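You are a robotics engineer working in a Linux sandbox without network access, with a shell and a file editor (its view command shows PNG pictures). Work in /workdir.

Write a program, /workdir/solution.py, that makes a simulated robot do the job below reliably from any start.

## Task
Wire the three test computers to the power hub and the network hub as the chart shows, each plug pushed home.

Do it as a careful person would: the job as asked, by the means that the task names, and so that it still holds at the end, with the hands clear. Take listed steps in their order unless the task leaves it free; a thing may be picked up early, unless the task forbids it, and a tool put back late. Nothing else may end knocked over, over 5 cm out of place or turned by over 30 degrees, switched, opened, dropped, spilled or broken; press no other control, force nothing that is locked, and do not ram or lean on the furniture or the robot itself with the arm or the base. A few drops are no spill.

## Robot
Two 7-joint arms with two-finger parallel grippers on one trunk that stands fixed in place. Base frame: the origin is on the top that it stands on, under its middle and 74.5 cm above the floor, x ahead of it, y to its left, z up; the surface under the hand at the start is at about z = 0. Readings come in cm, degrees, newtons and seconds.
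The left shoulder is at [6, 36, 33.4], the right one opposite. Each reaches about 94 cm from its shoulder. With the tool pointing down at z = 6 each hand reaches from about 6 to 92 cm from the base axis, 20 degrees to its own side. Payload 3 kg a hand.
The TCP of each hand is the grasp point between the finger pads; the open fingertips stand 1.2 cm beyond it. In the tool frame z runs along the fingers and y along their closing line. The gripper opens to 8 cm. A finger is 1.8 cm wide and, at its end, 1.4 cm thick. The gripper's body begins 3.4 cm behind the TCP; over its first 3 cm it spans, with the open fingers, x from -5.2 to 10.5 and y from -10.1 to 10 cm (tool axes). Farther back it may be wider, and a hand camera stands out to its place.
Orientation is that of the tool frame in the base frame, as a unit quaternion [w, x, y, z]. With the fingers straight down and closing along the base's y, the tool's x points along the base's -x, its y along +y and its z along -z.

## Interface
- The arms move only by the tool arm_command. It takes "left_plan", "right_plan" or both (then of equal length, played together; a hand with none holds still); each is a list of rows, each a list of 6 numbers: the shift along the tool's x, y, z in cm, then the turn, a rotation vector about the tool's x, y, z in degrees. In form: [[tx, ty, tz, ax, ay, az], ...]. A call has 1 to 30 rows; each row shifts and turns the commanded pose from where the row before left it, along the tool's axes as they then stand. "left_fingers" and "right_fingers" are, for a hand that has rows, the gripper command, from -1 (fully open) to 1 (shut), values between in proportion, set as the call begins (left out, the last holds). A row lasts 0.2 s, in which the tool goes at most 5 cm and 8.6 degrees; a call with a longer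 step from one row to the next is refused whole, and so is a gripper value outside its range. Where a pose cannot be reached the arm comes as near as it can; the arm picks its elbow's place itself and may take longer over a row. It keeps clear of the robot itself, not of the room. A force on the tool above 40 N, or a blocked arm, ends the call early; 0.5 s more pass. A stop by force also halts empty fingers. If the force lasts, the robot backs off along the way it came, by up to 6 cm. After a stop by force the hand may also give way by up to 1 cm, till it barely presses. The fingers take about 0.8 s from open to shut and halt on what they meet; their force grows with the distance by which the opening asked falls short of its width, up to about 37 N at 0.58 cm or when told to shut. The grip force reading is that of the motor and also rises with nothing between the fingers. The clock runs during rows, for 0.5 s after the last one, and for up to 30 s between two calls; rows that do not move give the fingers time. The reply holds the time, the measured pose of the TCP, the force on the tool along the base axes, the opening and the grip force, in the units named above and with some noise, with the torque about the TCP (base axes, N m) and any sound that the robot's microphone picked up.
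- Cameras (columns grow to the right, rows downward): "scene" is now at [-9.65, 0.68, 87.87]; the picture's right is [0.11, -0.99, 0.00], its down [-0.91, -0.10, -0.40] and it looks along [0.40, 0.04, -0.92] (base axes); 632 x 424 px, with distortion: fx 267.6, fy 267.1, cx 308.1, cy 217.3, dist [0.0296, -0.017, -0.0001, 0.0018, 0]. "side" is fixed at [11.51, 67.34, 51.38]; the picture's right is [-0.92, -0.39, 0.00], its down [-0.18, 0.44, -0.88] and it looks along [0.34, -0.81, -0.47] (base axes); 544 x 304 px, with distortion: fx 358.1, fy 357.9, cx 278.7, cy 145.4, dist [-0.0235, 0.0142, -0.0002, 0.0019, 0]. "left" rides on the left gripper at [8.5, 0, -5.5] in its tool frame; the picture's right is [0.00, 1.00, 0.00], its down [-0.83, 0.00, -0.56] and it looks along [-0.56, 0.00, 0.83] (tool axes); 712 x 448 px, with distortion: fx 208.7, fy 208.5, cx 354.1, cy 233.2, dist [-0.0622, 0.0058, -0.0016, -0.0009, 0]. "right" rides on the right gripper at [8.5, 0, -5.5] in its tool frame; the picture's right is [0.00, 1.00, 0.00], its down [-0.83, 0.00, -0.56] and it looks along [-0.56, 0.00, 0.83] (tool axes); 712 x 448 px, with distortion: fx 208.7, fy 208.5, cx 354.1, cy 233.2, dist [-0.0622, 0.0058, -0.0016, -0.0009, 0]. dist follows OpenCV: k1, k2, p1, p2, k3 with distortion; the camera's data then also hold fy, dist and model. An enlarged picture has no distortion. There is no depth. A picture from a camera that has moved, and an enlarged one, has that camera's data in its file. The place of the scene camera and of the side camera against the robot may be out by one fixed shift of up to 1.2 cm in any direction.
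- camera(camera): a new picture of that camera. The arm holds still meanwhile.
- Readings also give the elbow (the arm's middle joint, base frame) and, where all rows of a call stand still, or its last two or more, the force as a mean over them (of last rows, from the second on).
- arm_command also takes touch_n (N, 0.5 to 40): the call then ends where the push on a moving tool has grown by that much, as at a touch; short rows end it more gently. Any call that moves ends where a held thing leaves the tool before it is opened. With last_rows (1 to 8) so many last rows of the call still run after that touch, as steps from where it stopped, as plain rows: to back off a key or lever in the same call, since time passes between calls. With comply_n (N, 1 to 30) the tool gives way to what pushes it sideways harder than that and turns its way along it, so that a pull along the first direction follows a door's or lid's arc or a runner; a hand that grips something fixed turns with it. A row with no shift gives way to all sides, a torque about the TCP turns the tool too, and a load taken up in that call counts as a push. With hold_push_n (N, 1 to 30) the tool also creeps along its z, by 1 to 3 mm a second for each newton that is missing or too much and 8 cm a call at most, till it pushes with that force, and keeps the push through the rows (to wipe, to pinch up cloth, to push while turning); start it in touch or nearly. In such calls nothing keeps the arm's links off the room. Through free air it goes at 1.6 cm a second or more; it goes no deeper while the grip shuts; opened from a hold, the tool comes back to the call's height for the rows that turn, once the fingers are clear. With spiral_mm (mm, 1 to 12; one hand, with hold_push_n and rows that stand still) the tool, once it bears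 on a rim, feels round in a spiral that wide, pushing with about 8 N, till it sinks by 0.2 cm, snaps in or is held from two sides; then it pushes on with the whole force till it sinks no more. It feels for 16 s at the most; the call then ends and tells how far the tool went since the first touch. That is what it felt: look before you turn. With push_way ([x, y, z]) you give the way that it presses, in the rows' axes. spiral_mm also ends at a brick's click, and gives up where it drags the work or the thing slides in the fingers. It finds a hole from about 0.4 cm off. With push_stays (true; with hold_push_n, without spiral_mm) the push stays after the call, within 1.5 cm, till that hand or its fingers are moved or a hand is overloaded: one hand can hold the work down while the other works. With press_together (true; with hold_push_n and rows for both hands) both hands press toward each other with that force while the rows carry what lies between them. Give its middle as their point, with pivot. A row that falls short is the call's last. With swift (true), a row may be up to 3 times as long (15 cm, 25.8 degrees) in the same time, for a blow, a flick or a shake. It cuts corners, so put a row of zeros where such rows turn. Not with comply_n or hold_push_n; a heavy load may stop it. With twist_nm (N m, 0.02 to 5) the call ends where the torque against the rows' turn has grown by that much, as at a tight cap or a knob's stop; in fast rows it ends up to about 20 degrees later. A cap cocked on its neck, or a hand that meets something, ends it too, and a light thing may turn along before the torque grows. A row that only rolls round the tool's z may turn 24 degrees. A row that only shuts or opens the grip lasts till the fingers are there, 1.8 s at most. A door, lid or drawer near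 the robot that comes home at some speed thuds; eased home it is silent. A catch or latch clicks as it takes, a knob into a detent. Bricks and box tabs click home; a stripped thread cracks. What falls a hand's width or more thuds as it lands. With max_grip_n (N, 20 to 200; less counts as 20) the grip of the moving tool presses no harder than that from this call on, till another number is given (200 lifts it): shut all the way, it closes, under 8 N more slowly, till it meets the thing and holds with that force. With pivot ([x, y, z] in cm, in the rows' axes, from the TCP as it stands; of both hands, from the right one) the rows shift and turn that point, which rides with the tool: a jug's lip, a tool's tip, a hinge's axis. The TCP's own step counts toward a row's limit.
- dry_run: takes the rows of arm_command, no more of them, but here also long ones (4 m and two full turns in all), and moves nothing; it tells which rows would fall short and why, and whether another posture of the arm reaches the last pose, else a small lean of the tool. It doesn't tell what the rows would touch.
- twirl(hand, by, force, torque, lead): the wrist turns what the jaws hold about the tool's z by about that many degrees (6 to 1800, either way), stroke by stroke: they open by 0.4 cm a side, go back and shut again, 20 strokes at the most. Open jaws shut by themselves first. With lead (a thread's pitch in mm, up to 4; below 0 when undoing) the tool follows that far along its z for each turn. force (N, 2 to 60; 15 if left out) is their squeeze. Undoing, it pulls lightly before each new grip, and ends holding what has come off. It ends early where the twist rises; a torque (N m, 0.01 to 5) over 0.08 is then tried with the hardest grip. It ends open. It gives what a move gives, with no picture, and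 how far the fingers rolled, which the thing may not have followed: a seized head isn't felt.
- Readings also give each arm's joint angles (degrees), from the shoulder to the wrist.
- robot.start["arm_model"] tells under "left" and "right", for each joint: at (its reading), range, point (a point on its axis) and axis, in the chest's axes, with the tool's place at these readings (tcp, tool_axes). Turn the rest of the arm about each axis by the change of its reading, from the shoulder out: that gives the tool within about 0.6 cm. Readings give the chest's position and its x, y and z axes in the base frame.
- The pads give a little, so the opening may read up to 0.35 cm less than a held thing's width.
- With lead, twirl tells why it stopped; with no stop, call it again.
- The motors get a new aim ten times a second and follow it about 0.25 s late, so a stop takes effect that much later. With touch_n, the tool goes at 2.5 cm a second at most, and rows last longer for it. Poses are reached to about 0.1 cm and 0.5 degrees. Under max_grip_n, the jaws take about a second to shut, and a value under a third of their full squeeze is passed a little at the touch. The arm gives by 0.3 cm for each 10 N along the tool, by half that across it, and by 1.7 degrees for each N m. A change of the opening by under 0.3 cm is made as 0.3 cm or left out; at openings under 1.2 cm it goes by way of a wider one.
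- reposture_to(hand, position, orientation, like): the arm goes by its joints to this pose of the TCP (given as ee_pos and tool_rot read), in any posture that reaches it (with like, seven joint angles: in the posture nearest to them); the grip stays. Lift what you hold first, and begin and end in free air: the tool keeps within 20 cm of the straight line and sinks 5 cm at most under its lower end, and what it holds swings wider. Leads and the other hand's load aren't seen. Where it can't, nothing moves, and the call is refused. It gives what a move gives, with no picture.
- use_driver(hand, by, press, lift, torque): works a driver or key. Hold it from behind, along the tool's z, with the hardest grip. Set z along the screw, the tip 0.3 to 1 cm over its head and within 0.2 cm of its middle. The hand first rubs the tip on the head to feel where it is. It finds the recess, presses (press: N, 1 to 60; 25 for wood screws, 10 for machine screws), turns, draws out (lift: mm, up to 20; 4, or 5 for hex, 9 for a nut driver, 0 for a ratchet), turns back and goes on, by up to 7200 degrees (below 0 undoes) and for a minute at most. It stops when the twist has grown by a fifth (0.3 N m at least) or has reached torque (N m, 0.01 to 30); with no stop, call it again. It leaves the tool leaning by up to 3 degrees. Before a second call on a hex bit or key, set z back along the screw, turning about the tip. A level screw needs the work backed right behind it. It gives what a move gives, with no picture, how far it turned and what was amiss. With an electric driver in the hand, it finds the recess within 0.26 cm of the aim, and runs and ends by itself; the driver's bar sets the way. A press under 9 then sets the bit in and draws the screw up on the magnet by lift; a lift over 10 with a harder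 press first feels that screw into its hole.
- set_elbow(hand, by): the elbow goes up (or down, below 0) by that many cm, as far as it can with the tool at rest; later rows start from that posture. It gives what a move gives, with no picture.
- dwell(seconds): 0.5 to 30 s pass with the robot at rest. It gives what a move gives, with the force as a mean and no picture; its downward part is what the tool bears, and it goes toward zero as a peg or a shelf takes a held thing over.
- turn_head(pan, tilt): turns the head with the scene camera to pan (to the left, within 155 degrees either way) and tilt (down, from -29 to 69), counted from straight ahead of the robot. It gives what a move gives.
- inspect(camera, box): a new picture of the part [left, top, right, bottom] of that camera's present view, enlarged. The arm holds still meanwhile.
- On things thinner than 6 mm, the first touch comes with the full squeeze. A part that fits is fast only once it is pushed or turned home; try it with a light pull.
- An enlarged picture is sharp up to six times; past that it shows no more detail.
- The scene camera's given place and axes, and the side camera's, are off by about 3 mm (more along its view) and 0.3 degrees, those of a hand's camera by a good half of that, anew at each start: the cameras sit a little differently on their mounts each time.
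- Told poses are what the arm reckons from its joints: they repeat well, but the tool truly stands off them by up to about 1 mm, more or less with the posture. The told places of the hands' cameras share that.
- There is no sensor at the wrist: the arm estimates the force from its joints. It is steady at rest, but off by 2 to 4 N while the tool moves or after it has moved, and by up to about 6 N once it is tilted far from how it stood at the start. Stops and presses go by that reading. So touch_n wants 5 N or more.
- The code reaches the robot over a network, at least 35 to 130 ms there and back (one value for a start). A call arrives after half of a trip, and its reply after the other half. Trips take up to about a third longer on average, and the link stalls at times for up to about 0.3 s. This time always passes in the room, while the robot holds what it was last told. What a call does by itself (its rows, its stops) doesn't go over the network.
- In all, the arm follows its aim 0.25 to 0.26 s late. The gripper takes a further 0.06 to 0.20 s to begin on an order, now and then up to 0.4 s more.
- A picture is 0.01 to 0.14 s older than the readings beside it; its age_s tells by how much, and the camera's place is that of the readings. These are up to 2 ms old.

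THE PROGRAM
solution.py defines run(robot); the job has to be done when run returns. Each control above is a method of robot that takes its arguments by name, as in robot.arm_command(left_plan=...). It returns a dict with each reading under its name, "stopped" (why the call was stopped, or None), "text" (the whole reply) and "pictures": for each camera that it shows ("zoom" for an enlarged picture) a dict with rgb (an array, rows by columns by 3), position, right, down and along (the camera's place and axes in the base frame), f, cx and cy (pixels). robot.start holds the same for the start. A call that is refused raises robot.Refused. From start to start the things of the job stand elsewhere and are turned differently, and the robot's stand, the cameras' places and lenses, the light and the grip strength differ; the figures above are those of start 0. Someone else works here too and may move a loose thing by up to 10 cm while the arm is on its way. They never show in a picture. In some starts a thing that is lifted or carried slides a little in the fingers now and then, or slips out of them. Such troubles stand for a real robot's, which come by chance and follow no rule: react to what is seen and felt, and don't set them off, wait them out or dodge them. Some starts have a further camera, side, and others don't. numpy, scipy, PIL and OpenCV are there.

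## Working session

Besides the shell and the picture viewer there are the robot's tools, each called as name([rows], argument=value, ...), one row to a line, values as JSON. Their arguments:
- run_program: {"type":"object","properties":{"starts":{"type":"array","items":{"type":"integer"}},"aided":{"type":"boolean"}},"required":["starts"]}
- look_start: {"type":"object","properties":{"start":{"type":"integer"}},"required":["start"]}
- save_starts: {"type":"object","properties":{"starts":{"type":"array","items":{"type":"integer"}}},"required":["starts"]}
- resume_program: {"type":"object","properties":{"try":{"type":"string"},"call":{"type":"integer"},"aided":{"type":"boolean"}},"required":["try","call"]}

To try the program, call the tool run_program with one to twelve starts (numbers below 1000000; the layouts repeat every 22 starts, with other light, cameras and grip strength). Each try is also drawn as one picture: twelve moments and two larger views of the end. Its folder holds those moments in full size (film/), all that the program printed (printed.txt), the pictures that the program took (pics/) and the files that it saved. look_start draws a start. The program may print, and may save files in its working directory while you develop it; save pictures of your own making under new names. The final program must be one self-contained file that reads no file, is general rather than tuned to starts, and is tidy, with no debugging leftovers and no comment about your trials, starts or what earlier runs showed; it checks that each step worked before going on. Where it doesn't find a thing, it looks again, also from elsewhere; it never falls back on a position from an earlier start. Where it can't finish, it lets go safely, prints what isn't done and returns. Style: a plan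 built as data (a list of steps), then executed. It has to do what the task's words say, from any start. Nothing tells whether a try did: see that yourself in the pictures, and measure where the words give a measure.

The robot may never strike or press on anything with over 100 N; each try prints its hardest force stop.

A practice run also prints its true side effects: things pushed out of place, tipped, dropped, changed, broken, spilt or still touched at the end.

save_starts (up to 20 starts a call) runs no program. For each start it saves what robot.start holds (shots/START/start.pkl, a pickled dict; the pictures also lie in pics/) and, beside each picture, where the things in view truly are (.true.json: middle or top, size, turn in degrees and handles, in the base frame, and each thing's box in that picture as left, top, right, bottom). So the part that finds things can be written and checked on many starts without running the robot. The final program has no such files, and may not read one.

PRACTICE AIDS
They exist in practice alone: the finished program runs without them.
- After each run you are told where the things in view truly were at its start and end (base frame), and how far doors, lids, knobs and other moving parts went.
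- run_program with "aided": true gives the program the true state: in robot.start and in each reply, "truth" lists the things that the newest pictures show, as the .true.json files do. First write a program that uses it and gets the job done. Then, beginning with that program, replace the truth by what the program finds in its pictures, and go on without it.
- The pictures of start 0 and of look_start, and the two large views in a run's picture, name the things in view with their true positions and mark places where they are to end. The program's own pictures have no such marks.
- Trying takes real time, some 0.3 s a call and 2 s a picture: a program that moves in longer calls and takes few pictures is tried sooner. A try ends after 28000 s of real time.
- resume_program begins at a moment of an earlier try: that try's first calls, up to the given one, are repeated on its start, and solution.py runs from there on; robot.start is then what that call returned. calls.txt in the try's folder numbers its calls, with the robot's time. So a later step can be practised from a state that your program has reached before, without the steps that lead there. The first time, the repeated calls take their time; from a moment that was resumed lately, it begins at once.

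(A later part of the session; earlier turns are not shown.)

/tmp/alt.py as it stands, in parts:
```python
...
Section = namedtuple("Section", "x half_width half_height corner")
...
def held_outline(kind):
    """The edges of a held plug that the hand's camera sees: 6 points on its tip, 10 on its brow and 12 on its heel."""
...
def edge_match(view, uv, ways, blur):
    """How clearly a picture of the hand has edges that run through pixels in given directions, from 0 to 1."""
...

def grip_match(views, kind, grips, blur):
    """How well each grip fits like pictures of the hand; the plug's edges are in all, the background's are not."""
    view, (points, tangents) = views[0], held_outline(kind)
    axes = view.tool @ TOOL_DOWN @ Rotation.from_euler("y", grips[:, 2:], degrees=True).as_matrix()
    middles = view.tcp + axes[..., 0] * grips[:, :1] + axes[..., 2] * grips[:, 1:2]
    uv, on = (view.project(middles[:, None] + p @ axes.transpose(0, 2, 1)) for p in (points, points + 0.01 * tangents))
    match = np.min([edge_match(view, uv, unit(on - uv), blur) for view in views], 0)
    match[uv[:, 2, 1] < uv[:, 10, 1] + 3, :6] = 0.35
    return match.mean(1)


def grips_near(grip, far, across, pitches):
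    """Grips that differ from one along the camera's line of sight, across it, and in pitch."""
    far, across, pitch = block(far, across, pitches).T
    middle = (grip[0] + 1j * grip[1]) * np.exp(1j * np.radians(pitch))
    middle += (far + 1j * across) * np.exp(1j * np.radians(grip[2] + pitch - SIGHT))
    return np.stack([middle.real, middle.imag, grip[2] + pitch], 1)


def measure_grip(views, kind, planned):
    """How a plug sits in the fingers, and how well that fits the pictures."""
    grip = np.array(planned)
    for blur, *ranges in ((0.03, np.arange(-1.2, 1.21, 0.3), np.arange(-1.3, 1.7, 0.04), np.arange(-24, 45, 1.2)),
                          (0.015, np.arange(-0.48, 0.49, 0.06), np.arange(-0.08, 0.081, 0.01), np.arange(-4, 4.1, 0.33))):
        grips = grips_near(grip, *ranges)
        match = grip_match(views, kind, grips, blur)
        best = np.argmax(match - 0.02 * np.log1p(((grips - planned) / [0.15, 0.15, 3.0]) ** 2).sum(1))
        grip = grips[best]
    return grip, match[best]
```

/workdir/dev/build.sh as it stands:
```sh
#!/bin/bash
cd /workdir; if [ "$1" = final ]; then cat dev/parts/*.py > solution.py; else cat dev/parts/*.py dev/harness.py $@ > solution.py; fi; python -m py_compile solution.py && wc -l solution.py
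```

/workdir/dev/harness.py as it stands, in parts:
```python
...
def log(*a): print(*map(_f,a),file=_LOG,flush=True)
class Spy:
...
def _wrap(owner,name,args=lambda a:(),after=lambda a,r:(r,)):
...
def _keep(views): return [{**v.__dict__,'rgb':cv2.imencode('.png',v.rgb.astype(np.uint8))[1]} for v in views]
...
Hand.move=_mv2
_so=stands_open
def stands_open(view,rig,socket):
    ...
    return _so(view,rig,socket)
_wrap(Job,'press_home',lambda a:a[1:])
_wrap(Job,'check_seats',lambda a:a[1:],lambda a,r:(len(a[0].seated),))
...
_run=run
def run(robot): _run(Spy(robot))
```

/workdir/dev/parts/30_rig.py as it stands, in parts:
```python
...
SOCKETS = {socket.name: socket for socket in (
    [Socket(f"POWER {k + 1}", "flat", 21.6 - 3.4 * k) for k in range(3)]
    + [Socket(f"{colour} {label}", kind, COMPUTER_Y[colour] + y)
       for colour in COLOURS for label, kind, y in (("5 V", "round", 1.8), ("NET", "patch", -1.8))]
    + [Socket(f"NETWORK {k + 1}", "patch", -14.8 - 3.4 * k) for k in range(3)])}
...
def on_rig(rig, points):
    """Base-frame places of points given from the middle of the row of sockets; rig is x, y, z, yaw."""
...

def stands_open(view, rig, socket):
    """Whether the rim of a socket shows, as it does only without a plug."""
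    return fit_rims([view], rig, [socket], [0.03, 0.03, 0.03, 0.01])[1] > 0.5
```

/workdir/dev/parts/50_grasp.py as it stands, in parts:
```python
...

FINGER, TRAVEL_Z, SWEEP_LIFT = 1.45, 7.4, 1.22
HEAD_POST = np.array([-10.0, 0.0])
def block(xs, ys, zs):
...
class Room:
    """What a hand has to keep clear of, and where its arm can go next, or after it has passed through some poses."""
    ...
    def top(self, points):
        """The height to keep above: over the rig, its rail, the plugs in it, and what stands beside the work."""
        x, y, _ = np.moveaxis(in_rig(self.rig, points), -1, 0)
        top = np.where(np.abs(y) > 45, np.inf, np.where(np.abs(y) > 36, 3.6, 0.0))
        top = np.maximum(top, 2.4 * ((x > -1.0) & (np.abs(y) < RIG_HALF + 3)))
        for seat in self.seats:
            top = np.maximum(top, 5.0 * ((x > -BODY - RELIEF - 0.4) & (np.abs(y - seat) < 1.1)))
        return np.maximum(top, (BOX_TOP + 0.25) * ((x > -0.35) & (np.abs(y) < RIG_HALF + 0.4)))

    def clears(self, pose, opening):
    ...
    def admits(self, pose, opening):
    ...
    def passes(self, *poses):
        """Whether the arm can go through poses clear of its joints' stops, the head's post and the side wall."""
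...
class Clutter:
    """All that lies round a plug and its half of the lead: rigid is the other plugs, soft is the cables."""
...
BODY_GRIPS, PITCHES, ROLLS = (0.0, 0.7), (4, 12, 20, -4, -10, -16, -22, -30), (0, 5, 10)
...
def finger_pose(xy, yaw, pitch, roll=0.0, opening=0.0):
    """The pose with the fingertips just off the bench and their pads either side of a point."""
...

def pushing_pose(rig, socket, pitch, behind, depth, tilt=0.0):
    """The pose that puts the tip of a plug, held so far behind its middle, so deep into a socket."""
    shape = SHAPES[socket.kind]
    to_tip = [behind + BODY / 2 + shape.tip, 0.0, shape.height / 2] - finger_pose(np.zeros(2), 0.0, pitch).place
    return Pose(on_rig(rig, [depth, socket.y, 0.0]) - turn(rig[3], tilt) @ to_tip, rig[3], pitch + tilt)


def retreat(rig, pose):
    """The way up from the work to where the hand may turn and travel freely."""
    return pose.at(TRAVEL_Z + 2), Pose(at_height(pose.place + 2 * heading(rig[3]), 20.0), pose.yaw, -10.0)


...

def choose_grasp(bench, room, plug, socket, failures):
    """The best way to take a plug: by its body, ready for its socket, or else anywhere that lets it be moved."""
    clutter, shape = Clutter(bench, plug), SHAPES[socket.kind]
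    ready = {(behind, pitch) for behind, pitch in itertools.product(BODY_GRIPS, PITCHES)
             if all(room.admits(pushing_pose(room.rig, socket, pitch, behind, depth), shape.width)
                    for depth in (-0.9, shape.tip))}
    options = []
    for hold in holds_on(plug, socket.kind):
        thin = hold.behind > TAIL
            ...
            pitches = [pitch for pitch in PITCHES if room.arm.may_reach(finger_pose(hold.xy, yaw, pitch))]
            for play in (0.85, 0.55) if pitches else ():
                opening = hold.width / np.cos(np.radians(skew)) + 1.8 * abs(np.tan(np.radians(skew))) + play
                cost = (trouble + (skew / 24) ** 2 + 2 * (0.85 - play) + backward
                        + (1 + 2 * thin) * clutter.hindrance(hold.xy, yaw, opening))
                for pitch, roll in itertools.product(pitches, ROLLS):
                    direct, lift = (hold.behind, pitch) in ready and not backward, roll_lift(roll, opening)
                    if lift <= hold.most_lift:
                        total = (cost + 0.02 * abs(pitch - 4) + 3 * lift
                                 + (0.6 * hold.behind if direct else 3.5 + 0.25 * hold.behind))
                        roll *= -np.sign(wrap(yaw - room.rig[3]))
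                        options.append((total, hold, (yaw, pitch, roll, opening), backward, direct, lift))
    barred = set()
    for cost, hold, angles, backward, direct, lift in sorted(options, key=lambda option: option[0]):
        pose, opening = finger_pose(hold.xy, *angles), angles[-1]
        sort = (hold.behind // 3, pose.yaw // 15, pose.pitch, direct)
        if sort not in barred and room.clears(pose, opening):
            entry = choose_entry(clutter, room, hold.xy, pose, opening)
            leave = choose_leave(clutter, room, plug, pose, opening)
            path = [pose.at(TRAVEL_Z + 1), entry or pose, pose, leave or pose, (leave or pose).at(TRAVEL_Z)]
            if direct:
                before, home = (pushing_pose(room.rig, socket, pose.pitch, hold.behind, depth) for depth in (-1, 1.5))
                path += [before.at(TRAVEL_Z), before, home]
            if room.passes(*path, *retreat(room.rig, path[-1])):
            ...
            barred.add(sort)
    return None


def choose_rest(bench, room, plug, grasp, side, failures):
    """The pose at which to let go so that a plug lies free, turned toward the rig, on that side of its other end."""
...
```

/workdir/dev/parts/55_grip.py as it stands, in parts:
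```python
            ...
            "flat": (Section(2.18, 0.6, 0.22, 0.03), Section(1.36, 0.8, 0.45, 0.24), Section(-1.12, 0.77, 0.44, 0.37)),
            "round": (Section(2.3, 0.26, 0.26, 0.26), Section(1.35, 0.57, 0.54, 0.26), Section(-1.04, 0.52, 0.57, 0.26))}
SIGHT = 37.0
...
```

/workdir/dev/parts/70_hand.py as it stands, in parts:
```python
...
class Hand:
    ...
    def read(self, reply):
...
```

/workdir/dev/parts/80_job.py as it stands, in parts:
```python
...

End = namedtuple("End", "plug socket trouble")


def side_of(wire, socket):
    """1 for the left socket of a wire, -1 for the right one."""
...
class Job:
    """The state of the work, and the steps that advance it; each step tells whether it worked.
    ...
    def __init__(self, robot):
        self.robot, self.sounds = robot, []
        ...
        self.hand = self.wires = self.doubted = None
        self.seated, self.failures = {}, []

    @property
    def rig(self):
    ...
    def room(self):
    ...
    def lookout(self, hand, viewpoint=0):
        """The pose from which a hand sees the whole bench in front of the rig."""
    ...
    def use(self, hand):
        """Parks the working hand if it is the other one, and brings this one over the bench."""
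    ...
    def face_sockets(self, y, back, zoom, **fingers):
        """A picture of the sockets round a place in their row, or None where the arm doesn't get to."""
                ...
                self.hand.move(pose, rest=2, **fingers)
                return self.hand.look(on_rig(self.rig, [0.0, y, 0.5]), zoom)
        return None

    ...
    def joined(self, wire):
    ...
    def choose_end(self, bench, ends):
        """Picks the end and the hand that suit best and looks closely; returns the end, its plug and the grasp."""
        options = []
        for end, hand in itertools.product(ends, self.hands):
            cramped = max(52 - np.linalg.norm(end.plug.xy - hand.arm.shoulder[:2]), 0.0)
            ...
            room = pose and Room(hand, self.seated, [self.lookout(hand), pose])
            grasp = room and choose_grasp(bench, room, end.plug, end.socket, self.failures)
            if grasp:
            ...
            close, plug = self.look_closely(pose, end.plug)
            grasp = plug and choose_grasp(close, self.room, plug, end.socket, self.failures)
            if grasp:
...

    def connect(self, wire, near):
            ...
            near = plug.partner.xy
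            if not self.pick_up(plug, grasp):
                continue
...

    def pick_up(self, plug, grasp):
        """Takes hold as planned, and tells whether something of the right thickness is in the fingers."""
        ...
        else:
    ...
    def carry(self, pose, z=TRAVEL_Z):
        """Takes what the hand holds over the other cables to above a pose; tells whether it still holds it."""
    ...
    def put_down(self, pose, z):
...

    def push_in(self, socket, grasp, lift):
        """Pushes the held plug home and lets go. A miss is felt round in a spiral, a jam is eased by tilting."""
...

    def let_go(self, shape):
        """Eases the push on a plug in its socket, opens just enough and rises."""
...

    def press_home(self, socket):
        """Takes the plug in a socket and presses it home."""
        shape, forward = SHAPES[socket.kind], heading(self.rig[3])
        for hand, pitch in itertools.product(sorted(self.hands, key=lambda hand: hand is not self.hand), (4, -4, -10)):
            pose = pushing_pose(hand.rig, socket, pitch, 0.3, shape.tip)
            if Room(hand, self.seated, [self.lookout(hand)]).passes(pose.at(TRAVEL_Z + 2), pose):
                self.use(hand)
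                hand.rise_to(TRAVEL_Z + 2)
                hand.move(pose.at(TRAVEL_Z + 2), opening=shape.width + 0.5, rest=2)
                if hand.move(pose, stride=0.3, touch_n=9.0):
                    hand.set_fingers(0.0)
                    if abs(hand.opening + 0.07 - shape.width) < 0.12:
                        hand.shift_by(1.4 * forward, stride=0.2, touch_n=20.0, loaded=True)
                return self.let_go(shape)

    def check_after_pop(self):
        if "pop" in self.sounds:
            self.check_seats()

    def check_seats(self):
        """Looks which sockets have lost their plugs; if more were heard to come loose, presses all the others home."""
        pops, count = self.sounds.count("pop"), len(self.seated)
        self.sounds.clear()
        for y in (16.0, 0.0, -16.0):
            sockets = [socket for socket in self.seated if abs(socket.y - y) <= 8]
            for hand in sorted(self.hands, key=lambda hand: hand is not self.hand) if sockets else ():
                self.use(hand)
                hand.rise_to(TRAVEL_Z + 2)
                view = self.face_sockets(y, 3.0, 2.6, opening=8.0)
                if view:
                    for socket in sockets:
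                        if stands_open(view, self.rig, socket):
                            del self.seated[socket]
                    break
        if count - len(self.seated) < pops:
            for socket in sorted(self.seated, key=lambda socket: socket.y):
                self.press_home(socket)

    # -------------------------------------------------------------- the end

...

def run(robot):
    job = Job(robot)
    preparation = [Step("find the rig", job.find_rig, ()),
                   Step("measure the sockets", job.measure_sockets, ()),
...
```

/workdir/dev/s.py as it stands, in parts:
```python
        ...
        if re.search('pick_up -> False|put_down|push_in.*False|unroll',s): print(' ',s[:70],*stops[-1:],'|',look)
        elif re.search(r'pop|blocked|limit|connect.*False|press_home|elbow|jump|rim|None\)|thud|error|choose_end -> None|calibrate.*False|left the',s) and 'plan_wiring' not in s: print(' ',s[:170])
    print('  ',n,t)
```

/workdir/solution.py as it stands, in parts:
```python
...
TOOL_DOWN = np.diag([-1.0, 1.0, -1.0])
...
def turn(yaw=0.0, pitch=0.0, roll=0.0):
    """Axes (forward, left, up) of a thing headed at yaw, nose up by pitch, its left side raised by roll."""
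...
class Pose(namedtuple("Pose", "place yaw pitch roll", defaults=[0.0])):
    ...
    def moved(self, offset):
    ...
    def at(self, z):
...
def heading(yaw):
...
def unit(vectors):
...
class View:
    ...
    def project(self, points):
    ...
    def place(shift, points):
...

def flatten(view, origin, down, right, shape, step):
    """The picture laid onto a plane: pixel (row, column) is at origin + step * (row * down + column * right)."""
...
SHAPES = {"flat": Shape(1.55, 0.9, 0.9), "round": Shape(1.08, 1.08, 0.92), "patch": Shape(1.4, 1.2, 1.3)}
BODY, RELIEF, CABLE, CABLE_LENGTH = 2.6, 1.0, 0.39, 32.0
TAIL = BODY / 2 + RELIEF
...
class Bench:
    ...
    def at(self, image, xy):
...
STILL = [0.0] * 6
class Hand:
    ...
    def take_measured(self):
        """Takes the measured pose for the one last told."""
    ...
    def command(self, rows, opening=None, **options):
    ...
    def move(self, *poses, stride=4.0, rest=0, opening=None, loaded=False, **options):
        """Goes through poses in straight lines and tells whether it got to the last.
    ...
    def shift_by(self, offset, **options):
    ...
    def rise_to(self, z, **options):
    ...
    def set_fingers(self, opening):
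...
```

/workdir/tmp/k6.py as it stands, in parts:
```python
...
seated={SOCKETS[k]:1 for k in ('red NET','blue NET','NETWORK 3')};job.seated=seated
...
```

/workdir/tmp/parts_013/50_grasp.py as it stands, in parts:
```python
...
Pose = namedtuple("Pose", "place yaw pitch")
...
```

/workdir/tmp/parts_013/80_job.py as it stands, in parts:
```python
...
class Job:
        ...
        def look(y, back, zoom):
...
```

run_program(starts=[2], aided=true)

```text
start 2: the program ran to its end; ended at 296 s after 179 calls; force stops 0; side effects: none; picture: runs/017_start2/film.png
truly, at the start (base frame, cm): power lead middle [23.8, 25.7, 0.3]; flat power plug middle [33.7, 24.2, 0.5], turned -112.0 degrees; round power plug middle [32.0, 19.9, 0.6], turned -112.0 degrees; power lead middle [24.3, 8.5, 0.3]; flat power plug middle [33.5, 12.6, 0.5], turned -79.0 degrees; round power plug middle [34.4, 8.1, 0.6], turned -79.0 degrees; power lead middle [21.6, -4.6, 0.3]; flat power plug middle [30.0, 1.0, 0.5], turned -69.0 degrees; round power plug middle [31.6, -3.3, 0.6], turned -70.0 degrees; red patch lead middle [25.2, -18.8, 0.3]; red patch plug middle [35.6, -18.3, 0.6], turned -101.0 degrees; red patch plug middle [34.7, -22.8, 0.6], turned -101.0 degrees; yellow patch lead middle [24.8, -32.7, 0.3]; yellow patch plug middle [35.1, -33.4, 0.6], turned -107.0 degrees; yellow patch plug middle [33.7, -37.8, 0.6], turned -107.0 degrees; blue patch lead middle [23.1, -12.4, 0.3]
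truly, at the end (base frame, cm): power lead middle [23.8, 25.7, 0.3]; flat power plug middle [33.7, 24.2, 0.5], turned -112.0 degrees; round power plug middle [32.0, 19.9, 0.6], turned -112.0 degrees; power lead middle [27.7, 11.5, 1.3]; flat power plug middle [39.1, 11.2, 4.1], turned -90.0 degrees; round power plug middle [34.6, 8.1, 0.6], turned -82.0 degrees; power lead middle [21.6, -4.6, 0.3]; flat power plug middle [30.0, 1.0, 0.5], turned -69.0 degrees; round power plug middle [31.6, -3.3, 0.6], turned -69.0 degrees; red patch lead middle [28.5, -22.1, 1.3]; red patch plug middle [39.4, -21.8, 4.2], turned -90.0 degrees; red patch plug middle [37.2, -23.9, 0.6], turned -79.0 degrees; yellow patch lead middle [24.8, -32.7, 0.3]; yellow patch plug middle [35.1, -33.4, 0.6], turned -107.0 degrees; yellow patch plug middle [33.7, -37.8, 0.6], turned -107.0 degrees; blue patch lead middle [28.8, -18.0, 2.8]
```

```bash
cd /workdir; cat runs/017*/log.txt | cut -c1-150 | grep -v loose_leads
```

```text
  #9 calibrate left -> True [40.45 -7.02  4.16  0.1 ] [ 0.   -0.07  0.38]
===== red relief
plug B02 <red patch [ 35.4 -18.3] y-11 s1.00 w1.45> ((90 (0.00 1.20)))
  width 0.00
  rolled True 0.00
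plug B03 <red patch [ 35.4 -18.3] y-10 s1.00 w1.45> ((90 (0.00 1.20)))
  width 1.31
plug B04 <red patch [ 35.4 -18.4] y-10 s1.00 w1.45> ((90 (0.00 1.20)))
  width 0.00
  rolled True 0.00
plug B05 <red patch [ 35.4 -18.4] y-10 s1.00 w1.45> ((90 (0.00 1.20)))
  width 1.31
      heard#58 snap [ 39.13 -21.82   4.92]
  #61 push_in NETWORK 1 -> True
INSERT True
===== blue body
plug B06 <blue patch [32.3 -8.2] y12 s1.00 w1.45> ()
  width 1.31
  rolled True 1.31
plug B07 <blue patch [33.5 -7.8] y-5 s1.00 w1.41> ()
  width 1.31
plug B08 <blue patch [33.5 -7.8] y-6 s1.00 w1.44> ()
  width 1.31
  rolled True 1.31
plug B09 <blue patch [34.  -7.9] y-24 s1.00 w1.42> ()
  width 1.34
      heard#106 snap [ 38.83 -16.82   4.88]
  #109 push_in blue NET -> True
INSERT True
===== black relief
plug B10 <black flat [33.6 12.5] y10 s0.91 w1.65> ((90 (0.00 0.90)))
  width 0.00
  rolled True 0.00
      jump#123 True 19.50 [ 146.  -17. -116.  143.   -3.   51.   35.] [102.  21. -68. 140.  37.  62.   4.] P([37.5 12.3 12.4] y0 p-25 r0)
plug B11 <black flat [33.5 12.5] y10 s0.93 w1.59> ((90 (0.00 0.90)))
  width 1.50
plug B12 <black flat [33.5 12.5] y10 s0.92 w1.60> ((90 (0.00 0.90)))
  width 0.00
  rolled True 0.00
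plug B13 <black flat [33.5 12.5] y10 s0.92 w1.60> ((90 (0.00 0.90)))
  width 1.50
      jump#152 True 3.42 [105.  25. -71. 140.  41.  63.   2.] [ 99.  19. -66. 141.  35.  60.   6.] P([37.4 12.3 12.4] y0 p-25 r0)
plug B14 <black flat [33.5 12.4] y9 s0.92 w1.60> ((90 (0.00 0.90)))
  width 0.00
  rolled True 0.00
plug B15 <black flat [33.6 12.4] y9 s0.92 w1.60> ((90 (0.00 0.90)))
  width 1.50
      heard#174 snap [38.96 11.19  5.12]
  #177 push_in POWER 2 -> True
INSERT True
```

```bash
cd /workdir && for d in runs/01[2-7]*; do python - "$d" <<'E'
import sys,os,glob,time
d=sys.argv[1];B=sorted(glob.glob(d+'/b*.pkl'));c=open(d+'/calls.txt').read().strip().split('\n')
T=[os.path.getmtime(b) for b in B]
print(d,len(c),c[-1],sum('inspect' in l for l in c),time.strftime('%H:%M',time.gmtime(os.path.getmtime(d+'/calls.txt'))),T and round((max(T)-min(T))/60,1))
E
done; nproc; uptime
```

```text
runs/012_start0 575 575 891.7 s arm_command 143 00:00 26.6
runs/012_start2 22 22 27.1 s arm_command 8 00:00 []
runs/013_start0 550 550 1019.0 s arm_command 99 00:00 33.8
runs/013_start2 451 451 779.3 s arm_command 87 00:00 24.4
runs/013_start4 619 619 879.5 s arm_command 207 00:00 25.5
runs/013_start6 927 927 1354.0 s arm_command 284 00:00 46.8
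runs/014_start0 54 54 104.5 s arm_command 0 00:00 []
runs/015_start6 1205 1205 2018.7 s arm_command 315 00:00 69.1
runs/016_start2 295 295 450.2 s reposture_to 61 00:00 11.3
runs/016_start6 301 301 442.0 s reposture_to 63 00:00 11.6
runs/017_start2 179 179 295.6 s reposture_to 20 00:00 7.2
2
 23:52:01 up  5:23,  0 users,  load average: 0.14, 0.14, 0.17
```

```bash
cd /workdir && cp /tmp/alt.py /tmp/alt_keep.py && python - <<'E'
def edit(p,*pairs):
    s=open(p).read()
    for a,b in pairs:
        if isinstance(a,tuple):
            i=s.index(a[0]);j=s.index(a[1],i) if a[1] else len(s);s=s[:i]+b+s[j:]
        else:
            assert s.count(a)==1,(p,a,s.count(a));s=s.replace(a,b)
    open(p,'w').write(s)
open('dev/ed.py','w').write('''def edit(p,*pairs):
    p='/workdir/dev/'+p;s=open(p).read()
    for a,b in pairs:
        if isinstance(a,tuple):
            i=s.index(a[0]);j=s.index(a[1],i) if a[1] else len(s);s=s[:i]+b+s[j:]
        else:
            assert s.count(a)==1,(p,a,s.count(a));s=s.replace(a,b)
    open(p,'w').write(s)
''')
edit('dev/parts/30_rig.py',(("def stands_open","def flatten"),""))
edit('dev/parts/55_grip.py',
("Section(2.3, 0.26, 0.26, 0.26), Section(1.35, 0.57, 0.54, 0.26), Section(-1.04, 0.52, 0.57, 0.26)","Section(2.35, 0.26, 0.26, 0.26), Section(1.38, 0.57, 0.54, 0.26), Section(-1.08, 0.52, 0.57, 0.26)"),
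(("def grip_match","def grips_near"),'''def outline_match(views, kind, middles, axes, blur):
    """How well each point of a plug's outline shows in all of some like pictures, for many poses of the plug."""
    points, tangents = held_outline(kind)
    uv, on = (views[0].project(middles[:, None] + p @ np.swapaxes(axes, -1, -2)) for p in (points, points + 0.01 * tangents))
    match = np.min([edge_match(view, uv, unit(on - uv), blur) for view in views], 0)
    match[uv[:, 2, 1] < uv[:, 10, 1] + 3, :6] = 0.35
    return match


'''),
(("def measure_grip",None),'''def measure_grip(views, kind, planned):
    """How a plug sits in the fingers, from pictures with different backgrounds; the planned grip if that is near."""
    grip, hand = planned, views[0].tool @ TOOL_DOWN
    for blur, *ranges in ((0.03, np.arange(-1.2, 1.21, 0.3), np.arange(-1.3, 1.7, 0.04), np.arange(-24, 45, 1.2)),
                          (0.02, np.arange(-0.8, 0.81, 0.1), np.arange(-0.2, 0.21, 0.02), np.arange(-8, 8.1, 0.66)),
                          (0.015, np.arange(-0.2, 0.21, 0.05), np.arange(-0.04, 0.041, 0.01), np.arange(-2, 2.1, 0.33))):
        grips = grips_near(grip, *ranges)
        axes = hand @ Rotation.from_euler("y", grips[:, 2:], degrees=True).as_matrix()
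        middles = views[0].tcp + axes[..., 0] * grips[:, :1] + axes[..., 2] * grips[:, 1:2]
        match = outline_match(views, kind, middles, axes, blur).mean(1)
        best = np.argmax(match - 0.02 * np.log1p(((grips - planned) / [0.15, 0.15, 3.0]) ** 2).sum(1))
        grip = grips[best]
    return planned if match[best] < 0.45 or (np.abs(grip - planned) < [0.3, 0.16, 2.8]).all() else grip


def sits_home(view, rig, socket):
    """Whether a picture from behind shows the body of a plug right against a socket."""
    outs, rises = block(np.arange(-0.1, 1.6, 0.03), np.linspace(-0.06, 0.06, 5), [0.0]).T[:2]
    middles = on_rig(rig, np.stack([-BODY / 2 - outs, socket.y + rises, 0 * outs], 1))
    match = outline_match([view], socket.kind, middles, turn(rig[3]), 0.02)[:, 6:].mean(1)
    return match.max() > 0.42 and outs[np.argmax(match)] < 0.25
'''))
edit('dev/parts/50_grasp.py',
("            top = np.maximum(top, 5.0 * ((x > -BODY - RELIEF - 0.4) & (np.abs(y - seat) < 1.1)))\n",
 "            top = np.maximum(top, 5.0 * (np.abs(y - seat) < np.interp(x, [-7.0, -6.0, -3.0], [0.0, 0.7, 1.1])))\n"),
(("def pushing_pose","def retreat"),'''def planned_grip(kind, pitch, behind, lift=0.0):
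    """A grip is where a plug's middle is ahead of the TCP and above it, and the hand's pitch against the plug."""
    ahead, _, above = [behind, 0.0, SHAPES[kind].height / 2 - lift] - finger_pose(np.zeros(2), 0.0, pitch).place
    return np.array([ahead, above, pitch])


def pushing_pose(rig, socket, grip, depth, tilt=0.0):
    """The pose that puts the tip of a held plug so deep into a socket."""
    to_tip = [grip[0] + BODY / 2 + SHAPES[socket.kind].tip, 0.0, grip[1]]
    return Pose(on_rig(rig, [depth, socket.y, 0.0]) - turn(rig[3], tilt) @ to_tip, rig[3], grip[2] + tilt)


'''),
(("def choose_grasp","    options = []\n    for hold"),'''def choose_grasp(bench, room, plug, socket, failures, droop):
    """The best way to take a plug: by its body, ready for its socket, or else anywhere that lets it be moved.

    droop is how far its nose is expected to point down.
    """
    clutter, shape = Clutter(bench, plug), SHAPES[socket.kind]
    grips = {(behind, pitch): planned_grip(socket.kind, pitch + droop, behind)
             for behind, pitch in itertools.product(BODY_GRIPS, PITCHES)}
    ready = {key for key, grip in grips.items() if room.admits(pushing_pose(room.rig, socket, grip, shape.tip), shape.width)}
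'''),
("0.02 * abs(pitch - 4)","0.02 * abs(pitch + droop - 4)"),
("pushing_pose(room.rig, socket, pose.pitch, hold.behind, depth) for depth in (-1, 1.5))","pushing_pose(room.rig, socket, grips[hold.behind, pose.pitch], depth)\n                                for depth in (-LOOK_GAP, 1.5))"),
("FINGER, TRAVEL_Z, SWEEP_LIFT = 1.45, 7.4, 1.22","FINGER, TRAVEL_Z, SWEEP_LIFT, LOOK_GAP = 1.45, 7.4, 1.22, 1.6"),
)
edit('dev/parts/80_job.py',
("        self.seated, self.failures = {}, []\n","        self.seated, self.failures, self.droops, self.tippings = {}, [], dict.fromkeys(SOCKETS.values(), 0.0), 0\n"),
("choose_grasp(bench, room, end.plug, end.socket, self.failures)","choose_grasp(bench, room, end.plug, end.socket, self.failures, self.droops[end.socket])"),
("choose_grasp(close, self.room, plug, end.socket, self.failures)","choose_grasp(close, self.room, plug, end.socket, self.failures, self.droops[end.socket])"),
(("            if not self.pick_up(plug, grasp):","    def pick_up"),'''            if self.pick_up(plug, grasp):
                self.deliver(bench, wire, end, grasp)
        return self.joined(wire)

    def deliver(self, bench, wire, end, grasp):
        """Takes the held plug to the socket that it fits, or else lays it down where it can be taken better."""
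        hand = self.hand
        width, lift = hand.opening + PAD_GIVE, hand.tcp[2] - grasp.pose.place[2] + grasp.lift
        empty = [socket for socket in sorted(wire.sockets, key=lambda socket: socket != end.socket) if socket not in self.seated]
        fits = [socket for socket in empty if abs(width - SHAPES[socket.kind].width) < 0.09]
        on_its_side = grasp.behind < TAIL and any(abs(width - SHAPES[socket.kind].height) < 0.09 for socket in wire.sockets
                                                  if socket.kind != "round")
        if grasp.leave:
            hand.move(grasp.leave, stride=0.6, touch_n=9.0)
        if fits and grasp.direct and self.push_in(fits[0], planned_grip(fits[0].kind, grasp.pose.pitch, grasp.behind, lift)):
            self.seated[fits[0]] = wire.colour
            return
        self.failures += [] if grasp.direct and fits else [end.plug.xy]
        rest = choose_rest(bench, self.room, end.plug, grasp, side_of(wire, end.socket), self.failures) or grasp.pose
        if not (on_its_side and self.tip_over(rest)):
            self.put_down(rest, 4.0 if grasp.behind > TAIL + 0.3 else TRAVEL_Z)

'''),
(("    def push_in","    def let_go"),'''    def tip_over(self, rest):
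        """Rolls a plug that lay on its side and lets it settle, one way or the other by turns."""
        hand, above = self.hand, rest.at(8.5)
        self.tippings += 1
        for roll in np.array([55.0, -55.0]) * (-1) ** self.tippings:
            rolled = above._replace(roll=roll)
            away = rolled.moved(-5.0 * rolled.axes[:, 2])
            if self.room.clears(rolled, 3.0) and self.room.passes(above, rolled, away, above.at(14.0)):
                if self.carry(above, above.place[2]):
                    hand.move(rolled, rest=1)
                hand.set_fingers(3.0)
                hand.move(away, above.at(14.0), stride=2.0)
                return True
        return False

    def look_at_grip(self, socket, grip):
        """Lowers the held plug in front of its socket and measures on the way how it sits in the fingers."""
        hand, low, views = self.hand, pushing_pose(self.rig, socket, grip, -LOOK_GAP), []
        for pose in (low.at(max(TRAVEL_Z, low.place[2] + 1.2)), low):
            if np.linalg.norm(pose.place - hand.aim.place) > 0.3:
                hand.move(pose, stride=0.5, rest=1, touch_n=12.0)
            views.append(hand.look(hand.tcp + 0.7 * hand.axes[:, 2], 4.0))
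        return measure_grip(views, socket.kind, grip)

    def push_in(self, socket, grip):
        """Pushes the held plug home and lets go. A miss is felt round in a spiral, a jam is eased by tilting."""
        hand, shape, forward, planned = self.hand, SHAPES[socket.kind], heading(self.rig[3]), grip

        def snapped():
            return self.sounds[heard:][-1:] == ["snap"]

        if not self.carry(pushing_pose(self.rig, socket, grip, -LOOK_GAP)):
            return False
        for attempt, tilt in enumerate((0.0, 0.0, 5.0, -5.0)):
            grip = self.look_at_grip(socket, grip)
            if not attempt:
                self.droops[socket] = 0.6 * (grip[2] - planned[2])
            before, home = (pushing_pose(self.rig, socket, grip, depth, tilt) for depth in (-0.7, shape.tip))
            if not (self.room.clears(home, shape.width) and self.room.passes(before, home, *retreat(self.rig, home))):
                return False
            heard = len(self.sounds)
            hand.move(before, stride=0.5, rest=2)
            hand.move(before, rest=1)
            hand.move(home.moved(0.9 * forward), stride=0.2, touch_n=24.0, loaded=True)
            if not snapped():
                hand.shift_by(-0.1 * forward, loaded=True)
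                hand.command([STILL] * 2, hold_push_n=25.0, spiral_mm=5.0, push_way=list(map(float, hand.axes.T @ forward)))
            if hand.stopped or not snapped():
                hand.take_measured()
            if snapped():
                self.let_go(shape)
                return True
            hand.shift_by(((before.place - hand.tcp) @ forward - 0.7) * forward, stride=0.4)
            if abs(hand.opening + PAD_GIVE - shape.width) > 0.2:
                break
        return False

'''),
(("    def press_home","    def check_after_pop"),'''    def press_home(self, socket):
        """Takes the plug in a socket and presses it home; a socket found empty is noted as such."""
        shape, forward = SHAPES[socket.kind], heading(self.rig[3])
        for hand, pitch in itertools.product(sorted(self.hands, key=lambda hand: hand is not self.hand), (4, 12, -4, -10)):
            pose = pushing_pose(hand.rig, socket, planned_grip(socket.kind, pitch, 0.5), shape.tip)
            if Room(hand, self.seated, [self.lookout(hand)]).passes(pose.at(TRAVEL_Z + 2), pose):
                self.use(hand)
                hand.rise_to(TRAVEL_Z + 2)
                hand.move(pose.at(TRAVEL_Z + 2), opening=shape.width + 0.5, rest=2)
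                if hand.move(pose, stride=0.3, touch_n=9.0):
                    hand.set_fingers(0.0)
                    if abs(hand.opening + PAD_GIVE - shape.width) < 0.15:
                        hand.shift_by(2.0 * forward, stride=0.2, touch_n=22.0, loaded=True)
                    else:
                        del self.seated[socket]
                return self.let_go(shape)

'''),
(("    def check_seats","    # -------------------------------------------------------------- the end"),'''    def check_seats(self):
        """Looks at the plugs that were put in and presses home the doubtful ones, or all if a loose one isn't seen."""
        pops, sound = self.sounds.count("pop"), set()
        self.sounds.clear()
        for y in (18.2, 8.0, 0.0, -8.0, -18.2):
            sockets = [socket for socket in self.seated if abs(socket.y - y) < 4]
            for hand in sorted(self.hands, key=lambda hand: hand is not self.hand) if sockets else ():
                self.use(hand)
                hand.rise_to(TRAVEL_Z + 2)
                view = self.face_sockets(y, 3.0, 4.0, opening=8.0)
                if view:
                    sound |= {socket for socket in sockets if sits_home(view, self.rig, socket)}
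                    break
        doubtful = [socket for socket in self.seated if socket not in sound]
        for socket in sorted(self.seated if len(doubtful) < pops else doubtful, key=lambda socket: socket.y):
            self.press_home(socket)

'''),
("hand.look(on_rig(self.rig, [0.0, y, 0.5]), zoom)","hand.look(on_rig(self.rig, [-0.5, y, 0.3]), zoom)"),
("End = namedtuple(\"End\", \"plug socket trouble\")\n","End = namedtuple(\"End\", \"plug socket trouble\")\nPAD_GIVE = 0.07\n"),
)
edit('dev/harness.py',
(("_so=stands_open","_wrap(Job,'press_home'"),'''_sh=sits_home
def sits_home(view,rig,socket):
    r=_sh(view,rig,socket);_N[0]+=1;log('      seat',_N[0],socket,r)
    pickle.dump((_keep([view]),rig,socket.name),open('s%02d.pkl'%_N[0],'wb'));return r
_mg=measure_grip
def measure_grip(views,kind,planned):
    r=_mg(views,kind,planned);_N[0]+=1
    pickle.dump((_keep(views),kind,planned,r),open('g%02d.pkl'%_N[0],'wb'))
    log('      grip' if r is planned else '      regrip',_N[0],planned,r-planned);return r
_pu=Job.pick_up
def _pu2(s,*a):
    k=len(s.seated);_S['idle']=_S.get('idle',0)+1 if k<=_S.get('best',-1) else 0;_S['best']=max(k,_S.get('best',-1))
    if _S['idle']>8 or _S['t']>1100: log('ABORT');raise SystemExit
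    return _pu(s,*a)
Job.pick_up=_pu2
_wrap(Job,'tip_over',lambda a:a[1:])
'''),
("def run(robot): _run(Spy(robot))","def run(robot):\n    try: _run(Spy(robot))\n    except SystemExit: print('aborted')"))
E
sed -i "s/jump|rim|/jump|regrip|seat.*False|tip_over|ABORT|/" dev/s.py; dev/build.sh && python -m pyflakes solution.py 2>&1 | head; cd dev; sed -i 's/g,s=measure_grip(d\[.views.\],d\[.kind.\],g0)/g=measure_grip(d["views"],d["kind"],g0);s=0/; s/g2,s2=measure_grip(d\[.views.\],d\[.kind.\],g1)/g2=measure_grip(d["views"],d["kind"],g1);s2=0/' h2.py; python h2.py | grep -v '\[0. 0. 0.\] 0.00 \[[- ]*0\.[01][0-9]* *-*0\.[01][0-9]* *-*[012]\.'; cat ../tmp/k6.py | head -30
```

```text
1667 solution.py
python3.13: No module named pyflakes
import sys,time;sys.path.insert(0,'/workdir/dev')
from b import *
S=pickle.load(open('/workdir/shots/6/start.pkl','rb'))
class R:
    start=S
job=Job(R());b=bench('013_start6',27)
for h in job.hands:
    h.rig=b.rig;p=Pose(h.arm.shoulder+[40,0,40],0,30);c=h.arm.follow(h.joints,[h.aim,p]);print(c[-1].round(),h.arm.within_range(c));h.joints=c[-1];h.aim=p
    c=h.arm.follow(h.joints,[h.aim,job.lookout(h)]);print(c[-1].round(),h.arm.within_range(c))
seated={SOCKETS[k]:1 for k in ('red NET','blue NET','NETWORK 3')};job.seated=seated
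L=find_leads(b,'red',1,[SOCKETS['red NET']],seated)+find_leads(b,'yellow',1,[],seated)
for p in (L[0][0],*L[1]):
  for h in job.hands:
    t=time.time();cp=job.close_pose(h,p);g=cp and choose_grasp(b,Room(h,seated,[job.lookout(h),cp]),p,SOCKETS['NETWORK 1'],[]);print(p.xy,round(p.yaw),h.name,cp,g and g[:7],round(time.time()-t,1))Traceback (most recent call last):
  File "<stdin>", line 18, in <module>
  File "<stdin>", line 5, in edit
ValueError: substring not found
Traceback (most recent call last):
  File "/workdir/dev/h2.py", line 16, in <module>
    print(i,d['kind'][0],d['colour'][:3],d['pitch'],np.round(g-g0,2),'%.2f'%s,np.round(g2-g0,2),'%.2f'%s2,T and T[0]['tilt'])
                                                             ~^~~
ValueError: setting an array element with a sequence. The requested array has an inhomogeneous shape after 1 dimensions. The detected shape was (2,) + inhomogeneous part.
```

```bash
cd /workdir; ls -t /tmp/bash_jobs.*/ | head -3; ls /tmp/bash_jobs.*/$(ls -t /tmp/bash_jobs.*/ | sed -n 2p); tail -8 dev/parts/30_rig.py; head -3 dev/parts/35_chart.py; grep -rl "def look_at_grip" /tmp 2>/dev/null | head
```

```text
9d376d7b48c8
9d376d7b48c8
    """The rig's pose refined on the rims of the given sockets, and how well they fit."""
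    edges = [rim_edges(view, rig, sockets) for view in views]
    return fit_edges(lambda _: edges, on_rig, rig, spread, (0.15, 0.08, 0.05), 0.06)


def stands_open(view, rig, socket):
    """Whether the rim of a socket shows, as it does only without a plug."""
    return fit_rims([view], rig, [socket], [0.03, 0.03, 0.03, 0.01])[1] > 0.5


def flatten(view, origin, down, right, shape, step):
```

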